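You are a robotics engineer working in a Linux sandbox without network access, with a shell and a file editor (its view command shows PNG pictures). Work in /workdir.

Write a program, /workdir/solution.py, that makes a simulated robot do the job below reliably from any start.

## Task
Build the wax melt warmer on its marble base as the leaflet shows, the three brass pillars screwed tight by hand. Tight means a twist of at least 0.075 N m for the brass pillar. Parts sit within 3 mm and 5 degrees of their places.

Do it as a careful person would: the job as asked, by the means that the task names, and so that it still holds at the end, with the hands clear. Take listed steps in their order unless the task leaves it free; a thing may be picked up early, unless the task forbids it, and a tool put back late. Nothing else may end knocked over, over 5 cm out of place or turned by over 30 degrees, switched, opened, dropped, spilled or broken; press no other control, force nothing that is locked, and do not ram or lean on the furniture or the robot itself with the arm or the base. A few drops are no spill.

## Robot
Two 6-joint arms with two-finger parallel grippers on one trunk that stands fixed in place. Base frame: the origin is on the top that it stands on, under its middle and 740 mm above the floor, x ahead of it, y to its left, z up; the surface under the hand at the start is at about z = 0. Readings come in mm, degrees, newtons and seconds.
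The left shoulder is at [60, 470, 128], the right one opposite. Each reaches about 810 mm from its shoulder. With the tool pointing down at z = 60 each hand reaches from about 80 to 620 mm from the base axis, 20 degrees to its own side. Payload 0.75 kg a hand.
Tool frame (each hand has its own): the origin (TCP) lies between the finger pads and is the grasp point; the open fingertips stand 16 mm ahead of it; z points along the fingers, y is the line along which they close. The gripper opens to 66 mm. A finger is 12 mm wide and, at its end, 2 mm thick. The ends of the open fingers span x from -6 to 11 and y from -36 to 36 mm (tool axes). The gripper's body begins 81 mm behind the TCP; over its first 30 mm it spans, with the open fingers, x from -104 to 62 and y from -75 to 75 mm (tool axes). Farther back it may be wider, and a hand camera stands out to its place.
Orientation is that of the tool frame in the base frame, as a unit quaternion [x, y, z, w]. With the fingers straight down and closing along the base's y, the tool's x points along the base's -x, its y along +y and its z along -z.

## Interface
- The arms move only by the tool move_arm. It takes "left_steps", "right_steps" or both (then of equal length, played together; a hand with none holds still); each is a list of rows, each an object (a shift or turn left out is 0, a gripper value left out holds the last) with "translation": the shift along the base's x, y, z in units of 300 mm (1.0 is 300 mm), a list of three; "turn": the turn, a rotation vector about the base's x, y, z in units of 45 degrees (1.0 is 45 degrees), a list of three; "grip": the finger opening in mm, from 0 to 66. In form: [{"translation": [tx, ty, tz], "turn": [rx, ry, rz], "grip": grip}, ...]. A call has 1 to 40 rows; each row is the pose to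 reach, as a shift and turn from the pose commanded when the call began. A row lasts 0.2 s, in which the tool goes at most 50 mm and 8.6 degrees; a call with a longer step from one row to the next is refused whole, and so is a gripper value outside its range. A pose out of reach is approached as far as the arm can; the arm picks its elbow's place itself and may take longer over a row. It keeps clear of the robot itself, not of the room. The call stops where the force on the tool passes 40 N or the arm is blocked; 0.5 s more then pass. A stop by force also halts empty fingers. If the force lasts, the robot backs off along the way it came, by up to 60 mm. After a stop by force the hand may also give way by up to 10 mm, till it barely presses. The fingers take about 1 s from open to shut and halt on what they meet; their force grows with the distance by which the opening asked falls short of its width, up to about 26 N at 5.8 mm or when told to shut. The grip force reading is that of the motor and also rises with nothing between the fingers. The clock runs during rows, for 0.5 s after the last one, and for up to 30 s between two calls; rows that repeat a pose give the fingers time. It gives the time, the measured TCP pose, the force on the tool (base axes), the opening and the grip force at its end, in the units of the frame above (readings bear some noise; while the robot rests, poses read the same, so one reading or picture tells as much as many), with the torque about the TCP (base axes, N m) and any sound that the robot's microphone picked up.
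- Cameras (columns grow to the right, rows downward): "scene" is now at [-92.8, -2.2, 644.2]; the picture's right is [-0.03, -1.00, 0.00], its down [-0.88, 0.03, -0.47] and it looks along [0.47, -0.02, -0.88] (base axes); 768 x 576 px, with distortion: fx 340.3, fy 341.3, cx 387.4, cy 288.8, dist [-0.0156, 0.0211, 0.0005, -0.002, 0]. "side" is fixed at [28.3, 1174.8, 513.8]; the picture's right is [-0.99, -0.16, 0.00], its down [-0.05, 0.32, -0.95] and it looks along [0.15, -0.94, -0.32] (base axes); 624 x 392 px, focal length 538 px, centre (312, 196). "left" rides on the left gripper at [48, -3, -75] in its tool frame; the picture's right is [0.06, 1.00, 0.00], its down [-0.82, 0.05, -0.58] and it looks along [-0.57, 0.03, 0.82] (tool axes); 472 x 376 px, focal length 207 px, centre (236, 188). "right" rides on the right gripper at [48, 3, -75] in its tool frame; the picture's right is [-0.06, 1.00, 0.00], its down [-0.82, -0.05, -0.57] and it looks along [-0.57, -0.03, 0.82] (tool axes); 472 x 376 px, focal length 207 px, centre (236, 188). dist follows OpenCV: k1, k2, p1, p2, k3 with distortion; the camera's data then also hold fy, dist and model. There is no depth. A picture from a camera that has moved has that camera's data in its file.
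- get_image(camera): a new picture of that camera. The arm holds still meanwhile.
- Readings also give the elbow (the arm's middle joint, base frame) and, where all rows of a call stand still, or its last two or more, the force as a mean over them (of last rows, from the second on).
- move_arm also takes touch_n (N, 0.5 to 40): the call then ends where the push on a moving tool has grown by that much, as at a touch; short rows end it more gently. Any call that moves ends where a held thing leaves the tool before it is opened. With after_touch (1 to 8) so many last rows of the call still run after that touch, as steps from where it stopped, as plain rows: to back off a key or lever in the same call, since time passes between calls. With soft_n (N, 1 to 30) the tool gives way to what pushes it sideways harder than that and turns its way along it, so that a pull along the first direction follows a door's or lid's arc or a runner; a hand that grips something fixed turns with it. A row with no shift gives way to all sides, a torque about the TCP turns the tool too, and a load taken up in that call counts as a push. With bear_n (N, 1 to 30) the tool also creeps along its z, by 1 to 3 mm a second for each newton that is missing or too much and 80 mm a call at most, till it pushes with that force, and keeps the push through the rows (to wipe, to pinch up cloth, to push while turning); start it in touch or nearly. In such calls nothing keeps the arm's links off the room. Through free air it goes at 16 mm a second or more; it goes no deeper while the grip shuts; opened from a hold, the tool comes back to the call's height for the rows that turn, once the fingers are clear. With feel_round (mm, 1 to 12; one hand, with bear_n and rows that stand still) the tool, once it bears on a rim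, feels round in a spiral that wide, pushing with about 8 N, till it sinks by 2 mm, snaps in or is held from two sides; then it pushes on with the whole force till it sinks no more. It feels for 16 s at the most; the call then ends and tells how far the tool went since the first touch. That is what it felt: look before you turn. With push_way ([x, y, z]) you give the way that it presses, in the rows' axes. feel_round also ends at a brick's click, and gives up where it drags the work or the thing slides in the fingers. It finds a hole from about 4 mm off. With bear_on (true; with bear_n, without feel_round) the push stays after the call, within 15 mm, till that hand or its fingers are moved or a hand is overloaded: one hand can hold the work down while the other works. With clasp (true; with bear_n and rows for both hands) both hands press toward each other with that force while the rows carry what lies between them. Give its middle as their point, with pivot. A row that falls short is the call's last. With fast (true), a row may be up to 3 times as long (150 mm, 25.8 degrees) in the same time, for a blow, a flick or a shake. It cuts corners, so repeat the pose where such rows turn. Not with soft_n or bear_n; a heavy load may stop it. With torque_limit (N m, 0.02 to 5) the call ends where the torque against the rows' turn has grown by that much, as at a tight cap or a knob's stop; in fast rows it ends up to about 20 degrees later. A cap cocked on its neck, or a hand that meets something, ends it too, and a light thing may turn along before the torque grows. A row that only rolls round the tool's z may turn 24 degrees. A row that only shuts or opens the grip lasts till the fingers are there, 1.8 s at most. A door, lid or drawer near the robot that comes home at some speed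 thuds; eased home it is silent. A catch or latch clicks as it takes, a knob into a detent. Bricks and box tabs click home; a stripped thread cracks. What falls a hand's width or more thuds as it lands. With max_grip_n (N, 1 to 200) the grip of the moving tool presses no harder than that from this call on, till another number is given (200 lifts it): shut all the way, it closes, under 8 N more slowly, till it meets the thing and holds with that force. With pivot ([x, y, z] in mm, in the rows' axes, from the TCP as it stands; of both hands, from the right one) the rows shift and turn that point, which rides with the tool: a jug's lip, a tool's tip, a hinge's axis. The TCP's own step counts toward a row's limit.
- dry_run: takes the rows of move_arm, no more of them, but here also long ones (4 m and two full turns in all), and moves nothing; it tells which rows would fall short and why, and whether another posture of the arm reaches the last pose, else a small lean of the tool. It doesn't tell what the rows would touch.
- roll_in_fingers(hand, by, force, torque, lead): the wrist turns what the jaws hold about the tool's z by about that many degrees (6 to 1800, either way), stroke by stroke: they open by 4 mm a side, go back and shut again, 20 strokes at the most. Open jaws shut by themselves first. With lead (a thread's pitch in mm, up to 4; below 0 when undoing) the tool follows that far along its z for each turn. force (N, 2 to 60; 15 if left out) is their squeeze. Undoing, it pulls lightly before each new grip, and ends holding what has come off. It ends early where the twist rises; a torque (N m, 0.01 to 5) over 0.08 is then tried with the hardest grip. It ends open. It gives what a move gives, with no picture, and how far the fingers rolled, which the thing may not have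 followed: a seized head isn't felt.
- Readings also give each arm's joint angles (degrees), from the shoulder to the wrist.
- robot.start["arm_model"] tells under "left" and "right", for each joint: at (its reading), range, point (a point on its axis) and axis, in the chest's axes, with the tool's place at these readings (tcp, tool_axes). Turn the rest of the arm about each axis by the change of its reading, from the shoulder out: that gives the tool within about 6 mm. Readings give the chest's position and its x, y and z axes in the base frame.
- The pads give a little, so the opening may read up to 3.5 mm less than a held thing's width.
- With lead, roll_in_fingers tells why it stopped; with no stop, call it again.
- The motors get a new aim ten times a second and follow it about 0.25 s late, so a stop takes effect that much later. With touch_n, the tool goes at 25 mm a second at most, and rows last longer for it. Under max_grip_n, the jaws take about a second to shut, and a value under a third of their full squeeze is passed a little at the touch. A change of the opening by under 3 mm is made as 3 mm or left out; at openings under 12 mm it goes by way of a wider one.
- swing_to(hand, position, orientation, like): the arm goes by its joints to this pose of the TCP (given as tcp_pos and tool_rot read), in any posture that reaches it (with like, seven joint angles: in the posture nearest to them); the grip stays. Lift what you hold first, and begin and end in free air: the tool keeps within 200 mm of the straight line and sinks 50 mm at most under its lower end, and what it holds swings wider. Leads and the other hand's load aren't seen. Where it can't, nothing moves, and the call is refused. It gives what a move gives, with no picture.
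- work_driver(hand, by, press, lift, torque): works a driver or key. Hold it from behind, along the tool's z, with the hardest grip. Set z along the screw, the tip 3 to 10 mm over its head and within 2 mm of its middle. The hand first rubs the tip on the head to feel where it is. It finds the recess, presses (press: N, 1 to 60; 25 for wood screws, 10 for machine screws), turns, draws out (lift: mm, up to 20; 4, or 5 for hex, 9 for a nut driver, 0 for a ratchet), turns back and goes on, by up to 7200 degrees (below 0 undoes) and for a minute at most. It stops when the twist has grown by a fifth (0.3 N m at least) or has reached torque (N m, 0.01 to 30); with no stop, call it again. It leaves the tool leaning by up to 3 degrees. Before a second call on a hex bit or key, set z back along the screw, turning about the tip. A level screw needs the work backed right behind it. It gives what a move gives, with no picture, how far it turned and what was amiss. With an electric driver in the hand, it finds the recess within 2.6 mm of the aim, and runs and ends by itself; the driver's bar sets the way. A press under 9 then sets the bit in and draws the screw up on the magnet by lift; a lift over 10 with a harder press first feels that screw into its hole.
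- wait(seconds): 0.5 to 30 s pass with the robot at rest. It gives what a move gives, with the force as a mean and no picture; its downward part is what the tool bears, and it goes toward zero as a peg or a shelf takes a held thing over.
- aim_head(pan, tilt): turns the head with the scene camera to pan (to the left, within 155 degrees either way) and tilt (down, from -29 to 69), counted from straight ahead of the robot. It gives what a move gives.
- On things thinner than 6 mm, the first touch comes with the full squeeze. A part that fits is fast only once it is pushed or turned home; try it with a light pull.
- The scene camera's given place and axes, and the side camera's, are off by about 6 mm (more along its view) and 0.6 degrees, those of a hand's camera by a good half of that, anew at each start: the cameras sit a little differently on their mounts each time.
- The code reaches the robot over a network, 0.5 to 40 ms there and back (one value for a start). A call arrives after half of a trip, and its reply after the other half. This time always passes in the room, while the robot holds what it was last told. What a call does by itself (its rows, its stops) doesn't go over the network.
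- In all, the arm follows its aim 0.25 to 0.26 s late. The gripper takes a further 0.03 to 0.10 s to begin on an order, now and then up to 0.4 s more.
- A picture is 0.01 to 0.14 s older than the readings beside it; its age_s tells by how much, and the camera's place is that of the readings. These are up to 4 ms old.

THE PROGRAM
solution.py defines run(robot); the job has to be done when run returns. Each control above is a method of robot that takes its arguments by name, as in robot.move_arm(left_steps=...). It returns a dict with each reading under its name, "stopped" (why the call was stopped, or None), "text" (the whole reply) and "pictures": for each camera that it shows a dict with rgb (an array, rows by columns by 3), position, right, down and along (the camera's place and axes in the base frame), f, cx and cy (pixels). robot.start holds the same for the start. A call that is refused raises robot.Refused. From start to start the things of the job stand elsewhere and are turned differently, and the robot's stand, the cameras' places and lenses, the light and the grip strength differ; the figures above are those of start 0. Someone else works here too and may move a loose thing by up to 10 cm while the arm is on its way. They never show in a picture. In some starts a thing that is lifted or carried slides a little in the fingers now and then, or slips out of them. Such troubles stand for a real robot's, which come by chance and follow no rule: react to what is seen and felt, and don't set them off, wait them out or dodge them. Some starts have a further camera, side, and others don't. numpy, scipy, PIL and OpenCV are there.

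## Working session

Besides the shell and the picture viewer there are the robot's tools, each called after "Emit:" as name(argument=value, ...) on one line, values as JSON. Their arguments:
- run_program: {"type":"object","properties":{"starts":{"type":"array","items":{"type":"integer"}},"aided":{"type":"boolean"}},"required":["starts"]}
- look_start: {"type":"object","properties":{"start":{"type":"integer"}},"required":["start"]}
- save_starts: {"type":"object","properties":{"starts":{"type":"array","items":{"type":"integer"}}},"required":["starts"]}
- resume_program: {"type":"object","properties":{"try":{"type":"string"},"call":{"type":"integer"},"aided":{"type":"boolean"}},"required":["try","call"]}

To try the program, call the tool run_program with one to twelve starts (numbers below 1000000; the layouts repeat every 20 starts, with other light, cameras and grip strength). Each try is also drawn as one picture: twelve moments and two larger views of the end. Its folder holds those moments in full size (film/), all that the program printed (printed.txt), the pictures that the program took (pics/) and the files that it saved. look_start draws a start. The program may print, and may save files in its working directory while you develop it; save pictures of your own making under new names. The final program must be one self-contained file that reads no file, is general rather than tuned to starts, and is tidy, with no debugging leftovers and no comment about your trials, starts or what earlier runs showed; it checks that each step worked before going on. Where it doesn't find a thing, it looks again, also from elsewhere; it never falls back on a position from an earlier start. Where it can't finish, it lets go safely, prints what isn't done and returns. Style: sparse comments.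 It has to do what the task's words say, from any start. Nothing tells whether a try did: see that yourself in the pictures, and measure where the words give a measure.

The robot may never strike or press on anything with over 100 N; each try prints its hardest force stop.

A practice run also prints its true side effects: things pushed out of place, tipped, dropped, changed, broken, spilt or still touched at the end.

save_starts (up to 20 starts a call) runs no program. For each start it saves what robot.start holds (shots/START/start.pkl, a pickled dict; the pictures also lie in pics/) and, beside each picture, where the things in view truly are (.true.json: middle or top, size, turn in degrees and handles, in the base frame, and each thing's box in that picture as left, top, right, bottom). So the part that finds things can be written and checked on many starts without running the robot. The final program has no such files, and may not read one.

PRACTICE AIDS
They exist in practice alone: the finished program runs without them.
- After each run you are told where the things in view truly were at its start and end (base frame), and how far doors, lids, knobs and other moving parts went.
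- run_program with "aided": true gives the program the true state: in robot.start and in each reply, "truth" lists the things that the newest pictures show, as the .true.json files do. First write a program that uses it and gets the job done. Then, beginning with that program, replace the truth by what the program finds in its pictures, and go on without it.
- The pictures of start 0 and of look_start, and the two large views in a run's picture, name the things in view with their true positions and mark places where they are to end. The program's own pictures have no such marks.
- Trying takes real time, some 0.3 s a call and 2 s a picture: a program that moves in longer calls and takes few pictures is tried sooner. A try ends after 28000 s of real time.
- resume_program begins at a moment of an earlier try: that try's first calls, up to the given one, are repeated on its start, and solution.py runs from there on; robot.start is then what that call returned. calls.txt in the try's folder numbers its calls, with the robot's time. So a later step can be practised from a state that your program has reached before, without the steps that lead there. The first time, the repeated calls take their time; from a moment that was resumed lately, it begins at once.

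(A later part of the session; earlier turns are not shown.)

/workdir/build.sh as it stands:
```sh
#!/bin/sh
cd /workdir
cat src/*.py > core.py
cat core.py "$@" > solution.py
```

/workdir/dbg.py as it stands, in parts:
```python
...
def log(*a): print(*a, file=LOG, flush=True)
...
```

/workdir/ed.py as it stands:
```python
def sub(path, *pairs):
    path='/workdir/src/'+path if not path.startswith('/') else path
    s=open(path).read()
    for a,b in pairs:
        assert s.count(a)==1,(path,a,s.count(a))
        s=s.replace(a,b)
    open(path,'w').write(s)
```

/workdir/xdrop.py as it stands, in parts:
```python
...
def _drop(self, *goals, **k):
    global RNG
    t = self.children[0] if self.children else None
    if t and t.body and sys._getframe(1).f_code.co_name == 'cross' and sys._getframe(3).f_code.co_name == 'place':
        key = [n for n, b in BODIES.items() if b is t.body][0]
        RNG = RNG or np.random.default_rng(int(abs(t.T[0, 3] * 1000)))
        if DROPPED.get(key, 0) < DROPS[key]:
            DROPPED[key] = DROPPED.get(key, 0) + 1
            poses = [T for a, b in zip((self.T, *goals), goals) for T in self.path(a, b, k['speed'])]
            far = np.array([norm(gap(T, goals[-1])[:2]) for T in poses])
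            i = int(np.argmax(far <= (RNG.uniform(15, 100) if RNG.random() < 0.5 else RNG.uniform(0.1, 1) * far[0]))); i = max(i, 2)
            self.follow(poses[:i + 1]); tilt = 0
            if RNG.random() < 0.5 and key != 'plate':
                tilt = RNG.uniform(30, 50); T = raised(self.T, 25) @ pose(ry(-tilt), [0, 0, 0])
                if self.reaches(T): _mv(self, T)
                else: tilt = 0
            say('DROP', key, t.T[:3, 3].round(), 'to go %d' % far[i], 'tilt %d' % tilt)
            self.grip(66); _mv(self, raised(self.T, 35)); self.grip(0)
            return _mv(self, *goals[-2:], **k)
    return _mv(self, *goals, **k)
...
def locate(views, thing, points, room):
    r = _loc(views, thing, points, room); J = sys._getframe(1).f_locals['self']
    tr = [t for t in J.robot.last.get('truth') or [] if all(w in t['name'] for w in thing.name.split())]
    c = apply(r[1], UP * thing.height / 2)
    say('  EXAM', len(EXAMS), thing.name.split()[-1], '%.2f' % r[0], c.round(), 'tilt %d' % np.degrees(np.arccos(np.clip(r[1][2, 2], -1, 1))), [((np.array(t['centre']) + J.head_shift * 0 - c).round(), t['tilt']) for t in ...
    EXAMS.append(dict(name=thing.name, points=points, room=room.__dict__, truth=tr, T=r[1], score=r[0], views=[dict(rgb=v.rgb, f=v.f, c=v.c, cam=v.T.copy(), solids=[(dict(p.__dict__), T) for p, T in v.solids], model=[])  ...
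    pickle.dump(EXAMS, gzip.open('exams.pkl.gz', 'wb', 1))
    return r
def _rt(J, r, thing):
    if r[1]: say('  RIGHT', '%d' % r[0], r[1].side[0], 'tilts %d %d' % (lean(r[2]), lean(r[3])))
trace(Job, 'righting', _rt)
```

Emit:
run_program(starts=[55,56,57,58,59,60,61,62,63,64,65,66])

```text
start 55: the program ran to its end; ended at 765 s after 405 calls; force stops 0; side effects: none; picture: runs/037_start55/film.png
truly, at the start (base frame, mm): marble warmer base middle [361.0, -73.0, 15.0], turned -83.0 degrees; teal tealight holder middle [426.0, 228.0, 13.0], turned -151.0 degrees; red night light middle [485.0, -81.0, 11.0], turned 5.0 degrees; amber pane middle [246.0, 135.0, 48.0], turned -111.0 degrees; amber pane middle [293.0, 117.0, 48.0], turned -111.0 degrees; amber pane middle [340.0, 99.0, 48.0], turned -111.0 degrees; black top plate middle [157.0, -317.0, 9.0], turned -56.0 degrees; white melt dish middle [319.0, -343.0, 11.0], turned 88.0 degrees; purple wax melt middle [504.0, 280.0, 10.0], turned 171.0 degrees; brass pillar middle [384.0, -214.0, 59.0], turned -90.0 degrees; brass pillar middle [434.0, -214.0, 59.0], turned -90.0 degrees; brass pillar middle [484.0, -214.0, 59.0], turned -90.0 degrees; pane stand middle [293.0, 117.0, 12.0], turned -111.0 degrees; pillar block middle [434.0, -214.0, 11.0], turned -90.0 degrees; warmer leaflet middle [641.0, -121.0, 133.0], turned -92.0 degrees; wide mould tube middle [278.0, -480.0, 31.0], turned -90.0 degrees
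truly, at the end (base frame, mm): marble warmer base middle [357.0, -79.0, 15.0], turned -83.0 degrees; teal tealight holder middle [358.0, -79.0, 31.0], turned -160.0 degrees; red night light middle [358.0, -79.0, 48.0], turned 9.0 degrees; amber pane middle [319.0, -85.0, 56.0], turned -83.0 degrees; amber pane middle [381.0, -111.0, 56.0], turned -143.0 degrees; amber pane middle [373.0, -44.0, 56.0], turned -23.0 degrees; black top plate middle [357.0, -80.0, 122.0], turned -83.0 degrees; white melt dish middle [357.0, -81.0, 135.0], turned 110.0 degrees; purple wax melt middle [357.0, -80.0, 145.0], turned 135.0 degrees; brass pillar middle [336.0, -131.0, 71.0], turned -82.0 degrees; brass pillar middle [324.0, -35.0, 71.0], turned -53.0 degrees; brass pillar middle [413.0, -73.0, 71.0], turned -69.0 degrees; wide mould tube middle [278.0, -480.0, 31.0], turned -90.0 degrees; medium mould tube middle [373.0, -480.0, 40.0], turned -90.0 degrees; yellow mould foot middle [278.0, -570.0, 10.0], turned -90.0 degrees; slim mould tube middle [468.0, -480.0, 50.0], turned -90.0 degrees
  TROUBLE t104 c33 f25 the teal holder is not where it was 65.9 [420.7 222.2  67.7]
  FOUND teal holder [334.3 209.8   0. ] None
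hol lig pil pil pil pan 0.62 0.39 pan 0.65 0.37 pan 0.62 0.32 pla dis mel [1114, 1110, 1123]

start 56: the program ran to its end; ended at 833 s after 426 calls; force stops 0; side effects: none; picture: runs/037_start56/film.png
truly, at the start (base frame, mm): marble warmer base middle [382.0, 97.0, 15.0], turned 1.0 degrees; teal tealight holder middle [190.0, 392.0, 13.0], turned -64.0 degrees; red night light middle [512.0, 457.0, 11.0], turned -161.0 degrees; amber pane middle [368.0, 270.0, 48.0], turned -89.0 degrees; amber pane middle [418.0, 271.0, 48.0], turned -89.0 degrees; amber pane middle [468.0, 271.0, 48.0], turned -89.0 degrees; black top plate middle [200.0, -184.0, 9.0], turned -7.0 degrees; white melt dish middle [434.0, -125.0, 11.0], turned -73.0 degrees; purple wax melt middle [458.0, 372.0, 10.0], turned 146.0 degrees; brass pillar middle [236.0, -62.0, 59.0], turned -86.0 degrees; brass pillar middle [286.0, -59.0, 59.0], turned -86.0 degrees; brass pillar middle [335.0, -55.0, 59.0], turned -86.0 degrees; pillar block middle [286.0, -59.0, 11.0], turned -86.0 degrees; pane stand middle [418.0, 271.0, 12.0], turned -89.0 degrees; medium mould tube middle [373.0, -330.0, 40.0], turned -90.0 degrees; wide mould tube middle [278.0, -330.0, 31.0], turned -90.0 degrees
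truly, at the end (base frame, mm): marble warmer base middle [379.0, 107.0, 15.0], turned 2.0 degrees; teal tealight holder middle [379.0, 107.0, 31.0], turned -77.0 degrees; red night light middle [379.0, 106.0, 48.0], turned 156.0 degrees; amber pane middle [344.0, 125.0, 56.0], turned -118.0 degrees; amber pane middle [381.0, 68.0, 56.0], turned 2.0 degrees; amber pane middle [412.0, 128.0, 56.0], turned -58.0 degrees; black top plate middle [379.0, 107.0, 122.0], turned 2.0 degrees; white melt dish middle [379.0, 106.0, 135.0], turned -37.0 degrees; purple wax melt middle [379.0, 105.0, 145.0], turned 119.0 degrees; brass pillar middle [428.0, 81.0, 71.0], turned -86.0 degrees; brass pillar middle [332.0, 77.0, 71.0], turned -103.0 degrees; brass pillar middle [377.0, 163.0, 71.0], turned -73.0 degrees; yellow mould foot middle [278.0, -420.0, 10.0], turned -90.0 degrees; red mould foot middle [373.0, -420.0, 10.0], turned -90.0 degrees; wide mould tube middle [278.0, -330.0, 31.0], turned -90.0 degrees; medium mould tube middle [373.0, -330.0, 40.0], turned -90.0 degrees
  SLID t216 c87 f60 brass pillar [ 3.9 -0.3 -1.3  0.3  3.5 -0.1]
  SLID t226 c94 f63 brass pillar [ 2.8 -0.1 -1.1  0.2  2.6 -0.1]
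  TROUBLE t752 c386 f174 the melt dish is not where it was 63.9 [ 438.5 -126.8   61.9]
  FOUND melt dish [ 495.1 -164.4    0. ] None
hol lig pil pil pil pil pil pan 0.60 0.33 pan 0.65 0.36 pan 0.64 0.36 pla pla dis mel [1081, 1094, 1094]

start 57: the program ran to its end; ended at 791 s after 401 calls; force stops 0; side effects: none; picture: runs/037_start57/film.png
truly, at the start (base frame, mm): marble warmer base middle [303.0, 45.0, 15.0], turned -83.0 degrees; teal tealight holder middle [467.0, 370.0, 13.0], turned 2.0 degrees; red night light middle [303.0, 358.0, 11.0], turned -118.0 degrees; amber pane middle [243.0, 197.0, 48.0], turned -62.0 degrees; amber pane middle [287.0, 220.0, 48.0], turned -62.0 degrees; amber pane middle [332.0, 244.0, 48.0], turned -62.0 degrees; black top plate middle [259.0, -245.0, 9.0], turned -75.0 degrees; white melt dish middle [400.0, -176.0, 11.0], turned 108.0 degrees; purple wax melt middle [413.0, 162.0, 10.0], turned -101.0 degrees; brass pillar middle [235.0, -93.0, 59.0], turned -83.0 degrees; brass pillar middle [285.0, -87.0, 59.0], turned -83.0 degrees; brass pillar middle [335.0, -80.0, 59.0], turned -83.0 degrees; pane stand middle [287.0, 220.0, 12.0], turned -62.0 degrees; pillar block middle [285.0, -87.0, 11.0], turned -83.0 degrees; warmer leaflet middle [586.0, 6.0, 133.0], turned -89.0 degrees; medium mould tube middle [323.0, -380.0, 40.0], turned -90.0 degrees
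truly, at the end (base frame, mm): marble warmer base middle [300.0, 54.0, 15.0], turned -85.0 degrees; teal tealight holder middle [300.0, 53.0, 31.0], turned -52.0 degrees; red night light middle [300.0, 53.0, 48.0], turned -157.0 degrees; amber pane middle [323.0, 20.0, 56.0], turned -145.0 degrees; amber pane middle [317.0, 90.0, 56.0], turned -25.0 degrees; amber pane middle [262.0, 50.0, 56.0], turned -85.0 degrees; black top plate middle [299.0, 54.0, 122.0], turned -85.0 degrees; white melt dish middle [300.0, 54.0, 135.0], turned 128.0 degrees; purple wax melt middle [299.0, 54.0, 145.0], turned -110.0 degrees; brass pillar middle [355.0, 58.0, 71.0], turned -86.0 degrees; brass pillar middle [268.0, 100.0, 71.0], turned -84.0 degrees; brass pillar middle [275.0, 3.0, 71.0], turned -85.0 degrees; medium mould tube middle [323.0, -380.0, 40.0], turned -90.0 degrees; red mould foot middle [323.0, -470.0, 10.0], turned -90.0 degrees; yellow mould foot middle [228.0, -470.0, 10.0], turned -90.0 degrees; wide mould tube middle [228.0, -380.0, 31.0], turned -90.0 degrees
hol lig pil pil pil pan 0.62 0.42 pan 0.62 0.41 pan 0.55 0.25 pla dis mel [1092, 1089, 1102]

start 58: the program ran to its end; ended at 1009 s after 478 calls; force stops 0; side effects: none; picture: runs/037_start58/film.png
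truly, at the start (base frame, mm): marble warmer base middle [416.0, 25.0, 15.0], turned -102.0 degrees; teal tealight holder middle [342.0, 354.0, 13.0], turned -73.0 degrees; red night light middle [258.0, -27.0, 11.0], turned 57.0 degrees; amber pane middle [278.0, 228.0, 48.0], turned -112.0 degrees; amber pane middle [324.0, 209.0, 48.0], turned -112.0 degrees; amber pane middle [370.0, 190.0, 48.0], turned -112.0 degrees; black top plate middle [265.0, -228.0, 9.0], turned -59.0 degrees; white melt dish middle [615.0, -260.0, 11.0], turned -28.0 degrees; purple wax melt middle [493.0, 316.0, 10.0], turned -108.0 degrees; brass pillar middle [318.0, -98.0, 59.0], turned -90.0 degrees; brass pillar middle [368.0, -98.0, 59.0], turned -90.0 degrees; brass pillar middle [418.0, -98.0, 59.0], turned -90.0 degrees; pillar block middle [368.0, -98.0, 11.0], turned -90.0 degrees; pane stand middle [324.0, 209.0, 12.0], turned -112.0 degrees; medium mould tube middle [373.0, -380.0, 40.0], turned -90.0 degrees; wide mould tube middle [278.0, -380.0, 31.0], turned -90.0 degrees
truly, at the end (base frame, mm): marble warmer base middle [408.0, 28.0, 15.0], turned -102.0 degrees; teal tealight holder middle [409.0, 28.0, 31.0], turned -116.0 degrees; red night light middle [409.0, 27.0, 48.0], turned 75.0 degrees; amber pane middle [421.0, -9.0, 56.0], turned -162.0 degrees; amber pane middle [370.0, 36.0, 56.0], turned -102.0 degrees; amber pane middle [435.0, 57.0, 56.0], turned -42.0 degrees; black top plate middle [409.0, 28.0, 122.0], turned 18.0 degrees; white melt dish middle [409.0, 28.0, 135.0], turned -31.0 degrees; purple wax melt middle [409.0, 28.0, 145.0], turned -150.0 degrees; brass pillar middle [463.0, 17.0, 71.0], turned -71.0 degrees; brass pillar middle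 [391.0, 82.0, 71.0], turned -87.0 degrees; brass pillar middle [371.0, -13.0, 71.0], turned -86.0 degrees; yellow mould foot middle [278.0, -470.0, 10.0], turned -90.0 degrees; wide mould tube middle [278.0, -380.0, 31.0], turned -90.0 degrees; medium mould tube middle [373.0, -380.0, 40.0], turned -90.0 degrees; red mould foot middle [373.0, -470.0, 10.0], turned -90.0 degrees
  TROUBLE t669 c330 f128 the amber pane needs another grasp 66.0 [413.9  11.3 130.8]
  TROUBLE t899 c430 f185 stopped in row 6 (right hand): the held thing left the tool; the commanded pose is now the measured one 0.0 [ 609.7 -265.4  138.2]
  FOUND melt dish [ 610.7 -276.3    0. ] None
hol lig pil pil pil pan 0.59 0.32 pan 0.63 0.38 pan 0.65 0.39 pan 0.63 0.37 pla dis mel [1104, 1103, 1112]

start 59: the program ran to its end; ended at 833 s after 420 calls; force stops 0; side effects: none; picture: runs/037_start59/film.png
truly, at the start (base frame, mm): marble warmer base middle [344.0, 85.0, 15.0], turned -101.0 degrees; teal tealight holder middle [124.0, 233.0, 13.0], turned -59.0 degrees; red night light middle [205.0, 34.0, 11.0], turned 138.0 degrees; amber pane middle [306.0, 230.0, 48.0], turned -87.0 degrees; amber pane middle [356.0, 232.0, 48.0], turned -87.0 degrees; amber pane middle [406.0, 235.0, 48.0], turned -87.0 degrees; black top plate middle [287.0, -199.0, 9.0], turned -12.0 degrees; white melt dish middle [527.0, -234.0, 11.0], turned -177.0 degrees; purple wax melt middle [383.0, 452.0, 10.0], turned 161.0 degrees; brass pillar middle [270.0, -59.0, 59.0], turned -87.0 degrees; brass pillar middle [320.0, -56.0, 59.0], turned -87.0 degrees; brass pillar middle [369.0, -53.0, 59.0], turned -87.0 degrees; pillar block middle [320.0, -56.0, 11.0], turned -87.0 degrees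; pane stand middle [356.0, 232.0, 12.0], turned -87.0 degrees; warmer leaflet middle [578.0, 119.0, 133.0], turned -87.0 degrees; medium mould tube middle [323.0, -330.0, 40.0], turned -90.0 degrees
truly, at the end (base frame, mm): marble warmer base middle [345.0, 97.0, 15.0], turned -108.0 degrees; teal tealight holder middle [346.0, 97.0, 31.0], turned -32.0 degrees; red night light middle [346.0, 98.0, 48.0], turned 150.0 degrees; amber pane middle [354.0, 59.0, 56.0], turned 13.0 degrees; amber pane middle [309.0, 109.0, 56.0], turned -108.0 degrees; black top plate middle [346.0, 97.0, 122.0], turned 132.0 degrees; white melt dish middle [346.0, 97.0, 135.0], turned -135.0 degrees; purple wax melt middle [347.0, 96.0, 145.0], turned 113.0 degrees; brass pillar middle [334.0, 152.0, 71.0], turned -85.0 degrees; brass pillar middle [399.0, 80.0, 71.0], turned -88.0 degrees; brass pillar middle [304.0, 60.0, 71.0], turned -72.0 degrees; red mould foot middle [323.0, -420.0, 10.0], turned -90.0 degrees; yellow mould foot middle [228.0, -420.0, 10.0], turned -90.0 degrees; medium mould tube middle [323.0, -330.0, 40.0], turned -90.0 degrees; wide mould tube middle [228.0, -330.0, 31.0], turned -90.0 degrees; blue mould foot middle [418.0, -420.0, 10.0], turned -90.0 degrees
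  SLID t204 c86 f60 brass pillar [ 6.8  0.1 -1.7 -0.1  5.8  0. ]
hol lig pil pil pil pil pan 0.63 0.36 pan 0.52 0.29 pan 0.59 0.43 pla dis dis mel [1146, 1126, 1143]

start 60: the program ran to its end; ended at 815 s after 421 calls; force stops 0; side effects: none; picture: runs/037_start60/film.png
truly, at the start (base frame, mm): marble warmer base middle [308.0, -23.0, 15.0], turned -100.0 degrees; teal tealight holder middle [176.0, 288.0, 13.0], turned 151.0 degrees; red night light middle [179.0, -16.0, 11.0], turned -87.0 degrees; amber pane middle [302.0, 141.0, 48.0], turned -72.0 degrees; amber pane middle [350.0, 157.0, 48.0], turned -72.0 degrees; amber pane middle [397.0, 173.0, 48.0], turned -72.0 degrees; black top plate middle [121.0, -243.0, 9.0], turned -70.0 degrees; white melt dish middle [482.0, -301.0, 11.0], turned -11.0 degrees; purple wax melt middle [301.0, 278.0, 10.0], turned 155.0 degrees; brass pillar middle [286.0, -165.0, 59.0], turned -84.0 degrees; brass pillar middle [336.0, -159.0, 59.0], turned -84.0 degrees; brass pillar middle [386.0, -154.0, 59.0], turned -84.0 degrees; pane stand middle [350.0, 157.0, 12.0], turned -72.0 degrees; warmer leaflet middle [578.0, 63.0, 133.0], turned -94.0 degrees; pillar block middle [336.0, -159.0, 11.0], turned -84.0 degrees; medium mould tube middle [323.0, -430.0, 40.0], turned -90.0 degrees
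truly, at the end (base frame, mm): marble warmer base middle [293.0, -30.0, 15.0], turned -101.0 degrees; teal tealight holder middle [293.0, -30.0, 31.0], turned 140.0 degrees; red night light middle [293.0, -30.0, 48.0], turned -98.0 degrees; amber pane middle [307.0, -69.0, 56.0], turned -161.0 degrees; amber pane middle [255.0, -23.0, 56.0], turned -101.0 degrees; amber pane middle [319.0, -1.0, 56.0], turned -41.0 degrees; black top plate middle [294.0, -30.0, 122.0], turned -101.0 degrees; white melt dish middle [294.0, -30.0, 135.0], turned 39.0 degrees; purple wax melt middle [294.0, -30.0, 145.0], turned 110.0 degrees; brass pillar middle [275.0, 23.0, 71.0], turned -70.0 degrees; brass pillar middle [257.0, -73.0, 71.0], turned -71.0 degrees; brass pillar middle [348.0, -41.0, 71.0], turned -55.0 degrees; medium mould tube middle [323.0, -430.0, 40.0], turned -90.0 degrees; wide mould tube middle [228.0, -430.0, 31.0], turned -90.0 degrees; red mould foot middle [323.0, -520.0, 10.0], turned -90.0 degrees; slim mould tube middle [418.0, -430.0, 50.0], turned -90.0 degrees
  TROUBLE t528 c290 f124 the amber pane needs another grasp 66.0 [310.4 -33.6 132.5]
  TROUBLE t773 c400 f200 the wax melt is not where it was 51.0 [312.5 278.7  61.8]
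  FOUND wax melt [259.7 347.6   0. ] None
hol lig pil pil pil pil pan 0.63 0.31 pan 0.55 0.37 pan 0.62 0.30 pan 0.61 0.33 pla dis mel [1085, 1109, 1112]

start 61: the program ran to its end; ended at 812 s after 428 calls; force stops 0; side effects: none; picture: runs/037_start61/film.png
truly, at the start (base frame, mm): marble warmer base middle [342.0, 120.0, 15.0], turned -88.0 degrees; teal tealight holder middle [336.0, 390.0, 13.0], turned -98.0 degrees; red night light middle [228.0, 211.0, 11.0], turned 175.0 degrees; amber pane middle [306.0, 280.0, 48.0], turned -95.0 degrees; amber pane middle [356.0, 275.0, 48.0], turned -95.0 degrees; amber pane middle [406.0, 271.0, 48.0], turned -95.0 degrees; black top plate middle [402.0, -145.0, 9.0], turned 56.0 degrees; white melt dish middle [484.0, 114.0, 11.0], turned 124.0 degrees; purple wax melt middle [489.0, 210.0, 10.0], turned -167.0 degrees; brass pillar middle [376.0, 8.0, 59.0], turned -98.0 degrees; brass pillar middle [425.0, 1.0, 59.0], turned -98.0 degrees; brass pillar middle [475.0, -6.0, 59.0], turned -98.0 degrees; pillar block middle [425.0, 1.0, 11.0], turned -98.0 degrees; medium mould tube middle [373.0, -280.0, 40.0], turned -90.0 degrees; wide mould tube middle [278.0, -280.0, 31.0], turned -90.0 degrees; slim mould tube middle [468.0, -280.0, 50.0], turned -90.0 degrees
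truly, at the end (base frame, mm): marble warmer base middle [341.0, 127.0, 15.0], turned -87.0 degrees; teal tealight holder middle [341.0, 126.0, 31.0], turned -94.0 degrees; red night light middle [341.0, 126.0, 48.0], turned 148.0 degrees; amber pane middle [362.0, 94.0, 56.0], turned 33.0 degrees; amber pane middle [302.0, 124.0, 56.0], turned -87.0 degrees; amber pane middle [359.0, 161.0, 56.0], turned -27.0 degrees; black top plate middle [341.0, 126.0, 122.0], turned 153.0 degrees; white melt dish middle [342.0, 126.0, 135.0], turned 99.0 degrees; purple wax melt middle [341.0, 126.0, 145.0], turned 166.0 degrees; brass pillar middle [315.0, 77.0, 71.0], turned -100.0 degrees; brass pillar middle [396.0, 129.0, 71.0], turned -98.0 degrees; brass pillar middle [310.0, 174.0, 71.0], turned -96.0 degrees; yellow mould foot middle [278.0, -370.0, 10.0], turned -90.0 degrees; red mould foot middle [373.0, -370.0, 10.0], turned -90.0 degrees; wide mould tube middle [278.0, -280.0, 31.0], turned -90.0 degrees; medium mould tube middle [373.0, -280.0, 40.0], turned -90.0 degrees
  SLID t309 c158 f81 brass pillar [ 2.8 -0.2 -1.7  0.1  2.6 -0. ]
  SLID t597 c330 f129 amber pane [ 2.5 -0.6 -1.9  0.2 -0.  -0.6]
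  TROUBLE t678 c363 f156 the top plate has moved 65.6 [ 394.2 -141.4   53.9]
hol lig pil pil pil pil pan 0.61 0.40 pan 0.63 0.34 pan 0.56 0.35 pla dis mel [1132, 1116, 1109]

start 62: the program ran to its end; ended at 826 s after 420 calls; force stops 0; side effects: none; picture: runs/037_start62/film.png
truly, at the start (base frame, mm): marble warmer base middle [360.0, -58.0, 15.0], turned -178.0 degrees; teal tealight holder middle [195.0, 305.0, 13.0], turned -130.0 degrees; red night light middle [417.0, 195.0, 11.0], turned -94.0 degrees; amber pane middle [235.0, 109.0, 48.0], turned -101.0 degrees; amber pane middle [284.0, 99.0, 48.0], turned -101.0 degrees; amber pane middle [333.0, 90.0, 48.0], turned -101.0 degrees; black top plate middle [291.0, -355.0, 9.0], turned -83.0 degrees; white melt dish middle [459.0, -275.0, 11.0], turned 163.0 degrees; purple wax melt middle [467.0, 287.0, 10.0], turned 132.0 degrees; brass pillar middle [284.0, -172.0, 59.0], turned -96.0 degrees; brass pillar middle [333.0, -177.0, 59.0], turned -96.0 degrees; brass pillar middle [383.0, -182.0, 59.0], turned -96.0 degrees; pane stand middle [284.0, 99.0, 12.0], turned -101.0 degrees; slim mould tube middle [468.0, -480.0, 50.0], turned -90.0 degrees; medium mould tube middle [373.0, -480.0, 40.0], turned -90.0 degrees; wide mould tube middle [278.0, -480.0, 31.0], turned -90.0 degrees
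truly, at the end (base frame, mm): marble warmer base middle [356.0, -69.0, 15.0], turned -179.0 degrees; teal tealight holder middle [357.0, -69.0, 31.0], turned -145.0 degrees; red night light middle [357.0, -69.0, 48.0], turned -124.0 degrees; amber pane middle [323.0, -88.0, 56.0], turned -59.0 degrees; amber pane middle [356.0, -30.0, 56.0], turned 1.0 degrees; amber pane middle [391.0, -88.0, 56.0], turned -119.0 degrees; black top plate middle [356.0, -69.0, 122.0], turned -59.0 degrees; white melt dish middle [357.0, -70.0, 135.0], turned -149.0 degrees; purple wax melt middle [356.0, -69.0, 145.0], turned 103.0 degrees; brass pillar middle [405.0, -41.0, 71.0], turned 175.0 degrees; brass pillar middle [357.0, -125.0, 71.0], turned -81.0 degrees; brass pillar middle [308.0, -42.0, 71.0], turned -56.0 degrees; wide mould tube middle [278.0, -480.0, 31.0], turned -90.0 degrees; medium mould tube middle [373.0, -480.0, 40.0], turned -90.0 degrees; yellow mould foot middle [278.0, -570.0, 10.0], turned -90.0 degrees; slim mould tube middle [468.0, -480.0, 50.0], turned -90.0 degrees
  SLID t509 c278 f113 amber pane [ 1.  -0.3  2.8  0.1  0.   0.2]
  TROUBLE t649 c336 f152 the top plate has moved 65.6 [ 294.9 -355.1   59.1]
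  TROUBLE t698 c359 f170 the melt dish has moved 66.0 [ 461.8 -273.    62.7]
  TROUBLE t701 c361 f173 the melt dish has moved 66.0 [ 439.1 -278.5   64.9]
  TROUBLE t712 c368 f176 stopped in row 7 (right hand): the held thing left the tool; the commanded pose is now the measured one 0.0 [ 409.5 -283.3   47.8]
  FOUND melt dish [ 407.1 -284.5    0. ] None
hol lig pil pil pil pan 0.61 0.38 pan 0.62 0.42 pan 0.66 0.38 pla dis mel [1216, 1113, 1124]

start 63: the program ran to its end; ended at 881 s after 464 calls; force stops 0; side effects: none; picture: runs/037_start63/film.png
truly, at the start (base frame, mm): marble warmer base middle [367.0, 40.0, 15.0], turned 10.0 degrees; teal tealight holder middle [390.0, 436.0, 13.0], turned 77.0 degrees; red night light middle [199.0, 130.0, 11.0], turned -129.0 degrees; amber pane middle [281.0, 202.0, 48.0], turned -89.0 degrees; amber pane middle [331.0, 203.0, 48.0], turned -89.0 degrees; amber pane middle [381.0, 204.0, 48.0], turned -89.0 degrees; black top plate middle [156.0, -229.0, 9.0], turned -171.0 degrees; white melt dish middle [345.0, -251.0, 11.0], turned -130.0 degrees; purple wax melt middle [339.0, 291.0, 10.0], turned 91.0 degrees; brass pillar middle [275.0, -125.0, 59.0], turned -91.0 degrees; brass pillar middle [325.0, -126.0, 59.0], turned -91.0 degrees; brass pillar middle [375.0, -127.0, 59.0], turned -91.0 degrees; pillar block middle [325.0, -126.0, 11.0], turned -91.0 degrees; pane stand middle [331.0, 203.0, 12.0], turned -89.0 degrees; medium mould tube middle [323.0, -380.0, 40.0], turned -90.0 degrees; slim mould tube middle [418.0, -380.0, 50.0], turned -90.0 degrees
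truly, at the end (base frame, mm): marble warmer base middle [366.0, 56.0, 15.0], turned 14.0 degrees; teal tealight holder middle [366.0, 56.0, 31.0], turned 31.0 degrees; red night light middle [366.0, 57.0, 48.0], turned -101.0 degrees; amber pane middle [375.0, 18.0, 56.0], turned 14.0 degrees; amber pane middle [329.0, 66.0, 56.0], turned -106.0 degrees; amber pane middle [394.0, 83.0, 56.0], turned -46.0 degrees; black top plate middle [366.0, 56.0, 122.0], turned 133.0 degrees; white melt dish middle [366.0, 56.0, 135.0], turned -114.0 degrees; purple wax melt middle [366.0, 56.0, 145.0], turned 75.0 degrees; brass pillar middle [353.0, 110.0, 71.0], turned -92.0 degrees; brass pillar middle [420.0, 40.0, 71.0], turned -92.0 degrees; brass pillar middle [326.0, 17.0, 71.0], turned -76.0 degrees; medium mould tube middle [323.0, -380.0, 40.0], turned -90.0 degrees; red mould foot middle [323.0, -470.0, 10.0], turned -90.0 degrees; wide mould tube middle [228.0, -380.0, 31.0], turned -90.0 degrees; yellow mould foot middle [228.0, -470.0, 10.0], turned -90.0 degrees
  SLID t219 c99 f66 brass pillar [ 2.6  0.  -1.8 -0.   2.5  0. ]
  SLID t488 c266 f122 brass pillar [ 5.6 -0.5 -2.3  0.3  4.8 -0.1]
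hol lig pil pil pil pil pil pil pil pil pil pan 0.65 0.38 pan 0.57 0.30 pan 0.63 0.37 pla dis mel [1108, 1085, 1092]

start 64: the program ran to its end; ended at 806 s after 408 calls; force stops 0; side effects: none; picture: runs/037_start64/film.png
truly, at the start (base frame, mm): marble warmer base middle [403.0, 93.0, 15.0], turned -92.0 degrees; teal tealight holder middle [440.0, 366.0, 13.0], turned 49.0 degrees; red night light middle [133.0, 355.0, 11.0], turned -93.0 degrees; amber pane middle [296.0, 247.0, 48.0], turned -95.0 degrees; amber pane middle [346.0, 242.0, 48.0], turned -95.0 degrees; amber pane middle [395.0, 238.0, 48.0], turned -95.0 degrees; black top plate middle [359.0, -193.0, 9.0], turned -178.0 degrees; white melt dish middle [238.0, 92.0, 11.0], turned 15.0 degrees; purple wax melt middle [513.0, 330.0, 10.0], turned -10.0 degrees; brass pillar middle [358.0, -75.0, 59.0], turned -91.0 degrees; brass pillar middle [408.0, -76.0, 59.0], turned -91.0 degrees; brass pillar middle [458.0, -77.0, 59.0], turned -91.0 degrees; pane stand middle [346.0, 242.0, 12.0], turned -95.0 degrees; pillar block middle [408.0, -76.0, 11.0], turned -91.0 degrees; warmer leaflet middle [642.0, 80.0, 133.0], turned -90.0 degrees; wide mould tube middle [278.0, -330.0, 31.0], turned -90.0 degrees
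truly, at the end (base frame, mm): marble warmer base middle [401.0, 109.0, 15.0], turned -94.0 degrees; teal tealight holder middle [401.0, 109.0, 31.0], turned 157.0 degrees; red night light middle [401.0, 109.0, 48.0], turned -7.0 degrees; amber pane middle [418.0, 74.0, 56.0], turned 26.0 degrees; amber pane middle [362.0, 111.0, 56.0], turned -94.0 degrees; amber pane middle [423.0, 141.0, 56.0], turned -34.0 degrees; black top plate middle [401.0, 110.0, 122.0], turned -94.0 degrees; white melt dish middle [402.0, 110.0, 135.0], turned 11.0 degrees; purple wax melt middle [402.0, 110.0, 145.0], turned -44.0 degrees; brass pillar middle [457.0, 105.0, 71.0], turned -81.0 degrees; brass pillar middle [376.0, 159.0, 71.0], turned -81.0 degrees; brass pillar middle [369.0, 63.0, 71.0], turned -78.0 degrees; yellow mould foot middle [278.0, -420.0, 10.0], turned -90.0 degrees; red mould foot middle [373.0, -420.0, 10.0], turned -90.0 degrees; wide mould tube middle [278.0, -330.0, 31.0], turned -90.0 degrees; medium mould tube middle [373.0, -330.0, 40.0], turned -90.0 degrees
  TROUBLE t112 c33 f25 the teal holder is not where it was 66.0 [449.5 361.4  68.4]
  FOUND teal holder [470.8 265.7   0. ] None
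  SLID t611 c318 f138 amber pane [ 1.1 -0.2  3.4  0.2 -1.5 -0.3]
  SLID t656 c336 f150 amber pane [ 1.4 -0.1  2.8  0.  -0.  -0.5]
  SLID t658 c338 f152 amber pane [-0.  -0.2 -4.   0.1 -0.5 -0.1]
hol lig pil pil pil pil pil pan 0.65 0.37 pan 0.65 0.36 pan 0.60 0.34 pla dis mel [1100, 1098, 1109]

start 65: the program ran to its end; ended at 795 s after 415 calls; force stops 0; side effects: none; picture: runs/037_start65/film.png
truly, at the start (base frame, mm): marble warmer base middle [280.0, 33.0, 15.0], turned -88.0 degrees; teal tealight holder middle [244.0, 417.0, 13.0], turned 80.0 degrees; red night light middle [506.0, 315.0, 11.0], turned -78.0 degrees; amber pane middle [230.0, 172.0, 48.0], turned -79.0 degrees; amber pane middle [279.0, 181.0, 48.0], turned -79.0 degrees; amber pane middle [328.0, 191.0, 48.0], turned -79.0 degrees; black top plate middle [306.0, -227.0, 9.0], turned 107.0 degrees; white melt dish middle [444.0, -222.0, 11.0], turned 105.0 degrees; purple wax melt middle [415.0, 212.0, 10.0], turned -27.0 degrees; brass pillar middle [341.0, -93.0, 59.0], turned -88.0 degrees; brass pillar middle [391.0, -92.0, 59.0], turned -88.0 degrees; brass pillar middle [441.0, -90.0, 59.0], turned -88.0 degrees; pane stand middle [279.0, 181.0, 12.0], turned -79.0 degrees; pillar block middle [391.0, -92.0, 11.0], turned -88.0 degrees; medium mould tube middle [323.0, -380.0, 40.0], turned -90.0 degrees; slim mould tube middle [418.0, -380.0, 50.0], turned -90.0 degrees
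truly, at the end (base frame, mm): marble warmer base middle [275.0, 23.0, 15.0], turned -98.0 degrees; teal tealight holder middle [275.0, 22.0, 31.0], turned 27.0 degrees; red night light middle [275.0, 22.0, 48.0], turned -132.0 degrees; amber pane middle [290.0, -15.0, 56.0], turned 22.0 degrees; amber pane middle [237.0, 28.0, 56.0], turned -98.0 degrees; amber pane middle [300.0, 53.0, 56.0], turned -38.0 degrees; black top plate middle [275.0, 23.0, 122.0], turned 142.0 degrees; white melt dish middle [274.0, 22.0, 135.0], turned 141.0 degrees; purple wax melt middle [275.0, 22.0, 145.0], turned -66.0 degrees; brass pillar middle [254.0, 75.0, 71.0], turned -68.0 degrees; brass pillar middle [331.0, 15.0, 71.0], turned -83.0 degrees; brass pillar middle [241.0, -21.0, 71.0], turned -84.0 degrees; medium mould tube middle [323.0, -380.0, 40.0], turned -90.0 degrees; red mould foot middle [323.0, -470.0, 10.0], turned -90.0 degrees; wide mould tube middle [228.0, -380.0, 31.0], turned -90.0 degrees; yellow mould foot middle [228.0, -470.0, 10.0], turned -90.0 degrees
  SLID t597 c319 f133 amber pane [ 3.1 -0.6 -1.9  0.4 -0.  -0.5]
hol lig pil pil pil pil pan 0.60 0.39 pan 0.63 0.35 pan 0.59 0.35 pla dis mel [1085, 1094, 1106]

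start 66: the program ran to its end; ended at 757 s after 395 calls; force stops 0; side effects: none; picture: runs/037_start66/film.png
truly, at the start (base frame, mm): marble warmer base middle [344.0, 127.0, 15.0], turned -80.0 degrees; teal tealight holder middle [191.0, 368.0, 13.0], turned -70.0 degrees; red night light middle [214.0, 455.0, 11.0], turned 174.0 degrees; amber pane middle [327.0, 331.0, 48.0], turned -102.0 degrees; amber pane middle [376.0, 321.0, 48.0], turned -102.0 degrees; amber pane middle [425.0, 311.0, 48.0], turned -102.0 degrees; black top plate middle [241.0, -146.0, 9.0], turned -94.0 degrees; white melt dish middle [560.0, -156.0, 11.0], turned -121.0 degrees; purple wax melt middle [391.0, 465.0, 10.0], turned 39.0 degrees; brass pillar middle [254.0, -14.0, 59.0], turned -88.0 degrees; brass pillar middle [304.0, -12.0, 59.0], turned -88.0 degrees; brass pillar middle [354.0, -11.0, 59.0], turned -88.0 degrees; pillar block middle [304.0, -12.0, 11.0], turned -88.0 degrees; pane stand middle [376.0, 321.0, 12.0], turned -102.0 degrees; medium mould tube middle [373.0, -280.0, 40.0], turned -90.0 degrees; wide mould tube middle [278.0, -280.0, 31.0], turned -90.0 degrees
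truly, at the end (base frame, mm): marble warmer base middle [339.0, 143.0, 15.0], turned -83.0 degrees; teal tealight holder middle [339.0, 143.0, 31.0], turned -78.0 degrees; red night light middle [339.0, 143.0, 48.0], turned 139.0 degrees; amber pane middle [363.0, 112.0, 56.0], turned 37.0 degrees; amber pane middle [300.0, 138.0, 56.0], turned -83.0 degrees; amber pane middle [354.0, 179.0, 56.0], turned -23.0 degrees; black top plate middle [339.0, 143.0, 122.0], turned -83.0 degrees; white melt dish middle [339.0, 142.0, 135.0], turned -69.0 degrees; purple wax melt middle [338.0, 142.0, 145.0], turned -16.0 degrees; brass pillar middle [394.0, 150.0, 71.0], turned -128.0 degrees; brass pillar middle [317.0, 91.0, 71.0], turned -143.0 degrees; brass pillar middle [305.0, 188.0, 71.0], turned -84.0 degrees; yellow mould foot middle [278.0, -370.0, 10.0], turned -90.0 degrees; red mould foot middle [373.0, -370.0, 10.0], turned -90.0 degrees; wide mould tube middle [278.0, -280.0, 31.0], turned -90.0 degrees; medium mould tube middle [373.0, -280.0, 40.0], turned -90.0 degrees
  TROUBLE t137 c50 f38 the night light is not where it was 56.9 [216.4 456.1  60.1]
  FOUND night light [269.  422.8   0. ] None
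hol lig pil pil pil pan 0.65 0.36 pan 0.66 0.37 pan 0.65 0.36 pla dis mel [1096, 1083, 1101]
```

View /workdir/runs/037_start59/film.png

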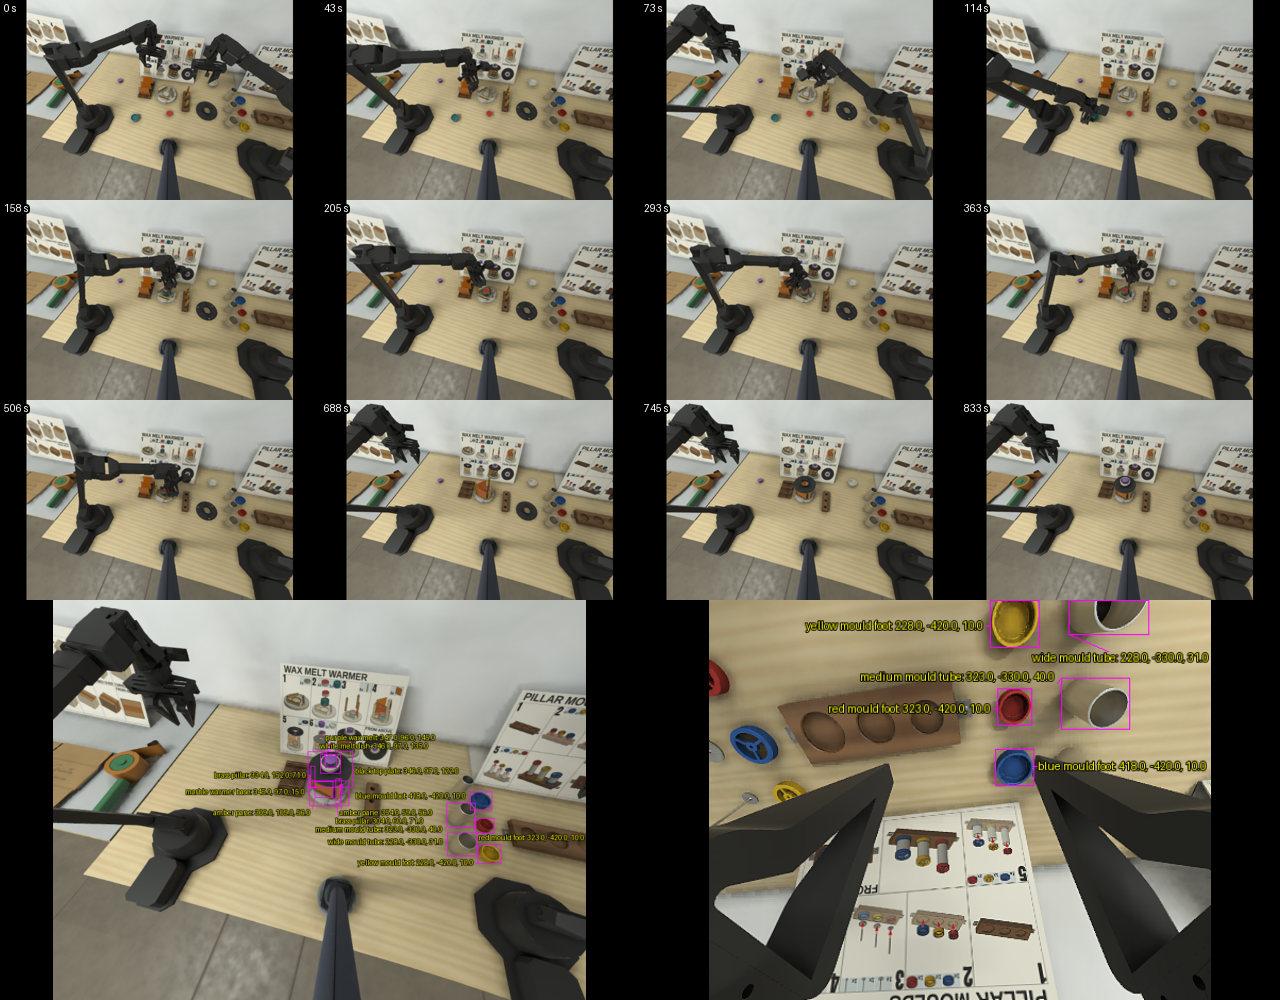

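```bash
cd /workdir; grep -n "twist\|screwed" runs/037_start62/log.txt | head -40; grep -n "down\|place\|pick" runs/037_start63/log.txt | sed -n 5,50p
```

```text
85:   twist t222 c94 f62 r tilt 0 0.05 by 299  13.3
87:   twist t239 c104 f63 r tilt 0 0.05 by 299  13.3
89:   twist t252 c112 f64 r tilt 0 0.05 by 299  12.9
91:   twist t268 c121 f65 r tilt 0 0.05 by 284 STOP 13.3
93:   twist t275 c126 f66 r tilt 0 0.14 by 28  13.3
95:   twist t279 c131 f67 r tilt 0 0.09 by 2 STOP 13.3
99: screwed 1215.741240409366 [363.4 -64.7] 31.3
124:   twist t327 c159 f82 r tilt 0 0.05 by 299  12.9
126:   twist t342 c168 f83 r tilt 0 0.05 by 300  12.9
128:   twist t354 c176 f84 r tilt 0 0.05 by 299  13.3
130:   twist t369 c185 f85 r tilt 0 0.05 by 183 STOP 13.3
132:   twist t378 c192 f86 r tilt 0 0.14 by 29  13.3
134:   twist t384 c198 f87 r tilt 0 0.09 by 2 STOP 13.3
138: screwed 1112.8988119136122 [361.9 -65.8] 33.0
163:   twist t429 c227 f102 r tilt 0 0.05 by 299  13.3
165:   twist t443 c236 f103 r tilt 0 0.05 by 299  13.3
167:   twist t455 c244 f104 r tilt 0 0.05 by 299  12.9
169:   twist t467 c252 f105 r tilt 0 0.05 by 186 STOP 13.3
171:   twist t477 c259 f106 r tilt 0 0.14 by 30  13.3
173:   twist t483 c265 f107 r tilt 0 0.09 by 10 STOP 13.3
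177: screwed 1123.5556211506928 [360.1 -69. ] 30.7
48: pick t153 c58 f39 l night light tilt 0 open 37.1 [-0.5 -0.1  0.7  0.2  0.3 -0.5]
57:   down (0, 0) -3 [ 0.2  1.3  0.6  0.1 -0.1 -0. ] [1.3, -1.2, 9.5]
58: place t169 c67 f47 night light
66: pick t190 c79 f52 l brass pillar tilt 22 open 13.0 [ 1.2  0.1  1.4 -0.2 -0.3 -0.3]
77:   down (0, 0) 2.0 [-0.5 -0.   6.5 -0.2  0.2  0.1] [-0.3, 0.3, 6.1]
83:   down (0, 0) 2.0 [-1.7 -0.4  6.   0.2  0.2  0.3] [0.0, -1.1, 5.5]
89:   down (0, 0) 2.0 [-3.7 -2.   7.7 -0.5  1.  -0.1] [0.7, -2.9, 8.0]
96:   down (0, 1.5) 2.0 [-1.4  0.6  7.1 -0.   0.3  0.1] [0.3, 0.5, 6.5]
102:   down (0, -1.5) 2.0 [-2.3 -4.1  8.3 -0.6  0.7  0.2] [0.3, -0.3, 9.2]
108:   down (1.5, 0) 2.0 [ 0.6  0.4  3.2 -0.1  0.5 -0.2] [0.8, -2.2, 1.5]
109:   down (1.5, 0) -3 [-0.8  0.4  1.  -0.2  0.8 -0.3] [-1.6, -0.3, 9.4]
115: place t239 c114 f76 brass pillar
140: pick t349 c179 f91 r brass pillar tilt 22 open 13.0 [-1.  -0.7 -1.8  0.5  0.1 -0.2]
151:   down (0, 0) 2.0 [-0.4 -0.1  0.7  0.   0.1 -0.2] [0.8, 0.3, 0.6]
152:   down (0, 0) -3 [-0.7  0.  -0.6  0.   0.1 -0.2] [-2.6, -2.2, 9.3]
158: place t363 c188 f100 brass pillar
182: pick t470 c255 f114 r brass pillar tilt 8 open 13.0 [ 0.4 -0.2  2.4  0.1  0.1 -0.1]
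193:   down (0, 0) 2.0 [ 4.6 -2.5  5.5 -0.5 -0.8  0.1] [4.2, 7.4, 11.7]
194:   down (0, 0) -3 [ 5.6 -3.4  5.3 -1.  -1.3  0.1] [2.2, 5.6, 12.3]
195:   down (0, 0) -7 [ 6.5 -4.3  5.3 -1.2 -1.5 -0.2] [1.3, 4.8, 13.5]
202:   down (0, 0) 2.0 [-1.   1.4  0.3  0.1  0.   0. ] [-0.2, 1.1, 5.7]
203:   down (0, 0) -3 [-0.9  1.3  0.3  0.1  0.   0.1] [-5.6, -10.0, 3.3]
209: place t494 c271 f126 brass pillar
230: pick t605 c335 f137 l amber pane tilt 8 open 1.8 [-1.5 -0.1  0.4  0.1 -0.2  0.2]
235:   down (0, 0) -3 [ 0.9  1.  -0.6  0.4  0.1 -0.1] [1.3, -5.2, 14.4]
236: place t627 c344 f141 amber pane
245: pick t654 c357 f149 l amber pane tilt 8 open 1.8 [ 0.1  0.1 -0.  -0.1  0.2  0.1]
250:   down (0, 0) -3 [-0.4 -0.6  0.3 -0.2  0.3  0. ] [-1.0, 2.0, 12.3]
251: place t673 c366 f153 amber pane
260: pick t715 c382 f161 l amber pane tilt 8 open 1.8 [ 1.9  0.1  1.2 -0.1  0.4 -0. ]
265:   down (0, 0) -3 [ 0.9 -0.2  0.7  0.3  0.3  0. ] [-0.8, 0.0, 7.1]
266: place t731 c388 f165 amber pane
281: pick t775 c408 f179 r top plate tilt 22 open 55.4 [-0.7 -0.1 -0.   0.1  0.4 -0.2]
288:   down (0, 0) -3 [-0.  -0.6  2.   0.3 -0.2  0.2] [1.3, 2.5, -0.5]
289: place t789 c414 f185 top plate
297: pick t815 c429 f190 r melt dish tilt 22 open 58.8 [ 1.   0.   1.1 -0.2  0.1 -0.3]
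306:   down (0, 0) -3 [ 0.3 -0.  -0.8  0.1 -0.4  0. ] [-1.8, -1.2, 3.4]
307: place t832 c438 f198 melt dish
316: pick t858 c453 f204 l wax melt tilt 0 open 31.8 [-1.3  0.  -1.7 -0.  -0.3  0.4]
325:   down (0, 0) 0 [ 0.4  0.4  0.6 -0.1 -0.1 -0.2] [-3.7, 6.5, 1.1]
330: place t872 c460 f216 wax melt
```

```bash
cd /workdir; for d in runs/02[0-9]_* runs/030_* runs/037_*; do grep -A1 -H "left the\b\|left the fingers\|not where\|has moved" $d/printed.txt 2>/dev/null| grep -v "^--" | sed 's/runs.//; s/.printed.txt.//; s/stopped in row//; s/; the commanded.*one//' | grep -E "TROUBLE|FOUND" | cut -c1-150; done | grep -E "left the|FOUND" | awk '{print}' | head -70
```

```text
025_start32  FOUND top plate [ 182.8 -202.1    0. ] None
028_start34  FOUND pillar block [ 223.1 -162.4    0. ] None
028_start34  FOUND pillar block [ 276.  -156.5    0. ] None
028_start34  FOUND pillar block [ 276.1 -157.2    0. ] None
028_start34  FOUND pillar block [ 223.1 -162.4    0. ] None
028_start36  TROUBLE t117 c40 f12  15 (left hand): the held thing left the tool 0.0 [282.5 307.  138.3]
028_start36  FOUND teal holder [310.7 439.9   0. ] None
028_start36  FOUND wax melt [520.2 439.1   0. ] None
028_start39  FOUND top plate [ 369.6 -231.7    0. ] None
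029_start14  FOUND melt dish [429.4 -90.7   0. ] None
029_start19  FOUND night light [175.7 119.3   0. ] None
029_start40  FOUND top plate [ 156.1 -193.5    0. ] None
030_start43  TROUBLE t107 c38 f26  8 (left hand): the held thing left the tool 0.0 [381.  439.6  47.3]
030_start43  FOUND teal holder [381.7 439.1   0. ] None
030_start43  TROUBLE t664 c353 f160  8 (right hand): the held thing left the tool 0.0 [ 152.8 -232.2   46.6]
030_start43  FOUND top plate [ 146.3 -232.7    0. ] None
030_start43  TROUBLE t739 c389 f180  9 (right hand): the held thing left the tool 0.0 [ 336.9 -252.8  177.8]
030_start43  FOUND melt dish [ 311.  -238.3    0. ] None
030_start44  FOUND top plate [ 292.4 -189.4    0. ] None
030_start45  TROUBLE t144 c54 f38  26 (left hand): the held thing left the tool 16.2 [291.2  34.9  88.7]
030_start45  FOUND night light [340.2  98.6   0. ] None
030_start45  FOUND night light [343.6  59.5   0. ] None
037_start55  FOUND teal holder [334.3 209.8   0. ] None
037_start56  FOUND melt dish [ 495.1 -164.4    0. ] None
037_start58  TROUBLE t899 c430 f185  6 (right hand): the held thing left the tool 0.0 [ 609.7 -265.4  138.2]
037_start58  FOUND melt dish [ 610.7 -276.3    0. ] None
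037_start60  FOUND wax melt [259.7 347.6   0. ] None
037_start62  TROUBLE t712 c368 f176  7 (right hand): the held thing left the tool 0.0 [ 409.5 -283.3   47.8]
037_start62  FOUND melt dish [ 407.1 -284.5    0. ] None
037_start64  FOUND teal holder [470.8 265.7   0. ] None
037_start66  FOUND night light [269.  422.8   0. ] None
```

```bash
cd /workdir; python3 - <<'E'
from ed import sub
sub('/workdir/xdrop.py',("say('  EXAM'","log('  EXAM'"),("say('  RIGHT'","log('  RIGHT'"),("say('DROP'","log('DROP'"))
open('/workdir/xdrop.py','a').write('''
_say = say
def say(*a):
    (_say if a[0] == 'FAILURE' or 'force' in str(a) else log)(*a)
''')
E
./build.sh dbg.py xdrop.py
```

```text
(no output)
```

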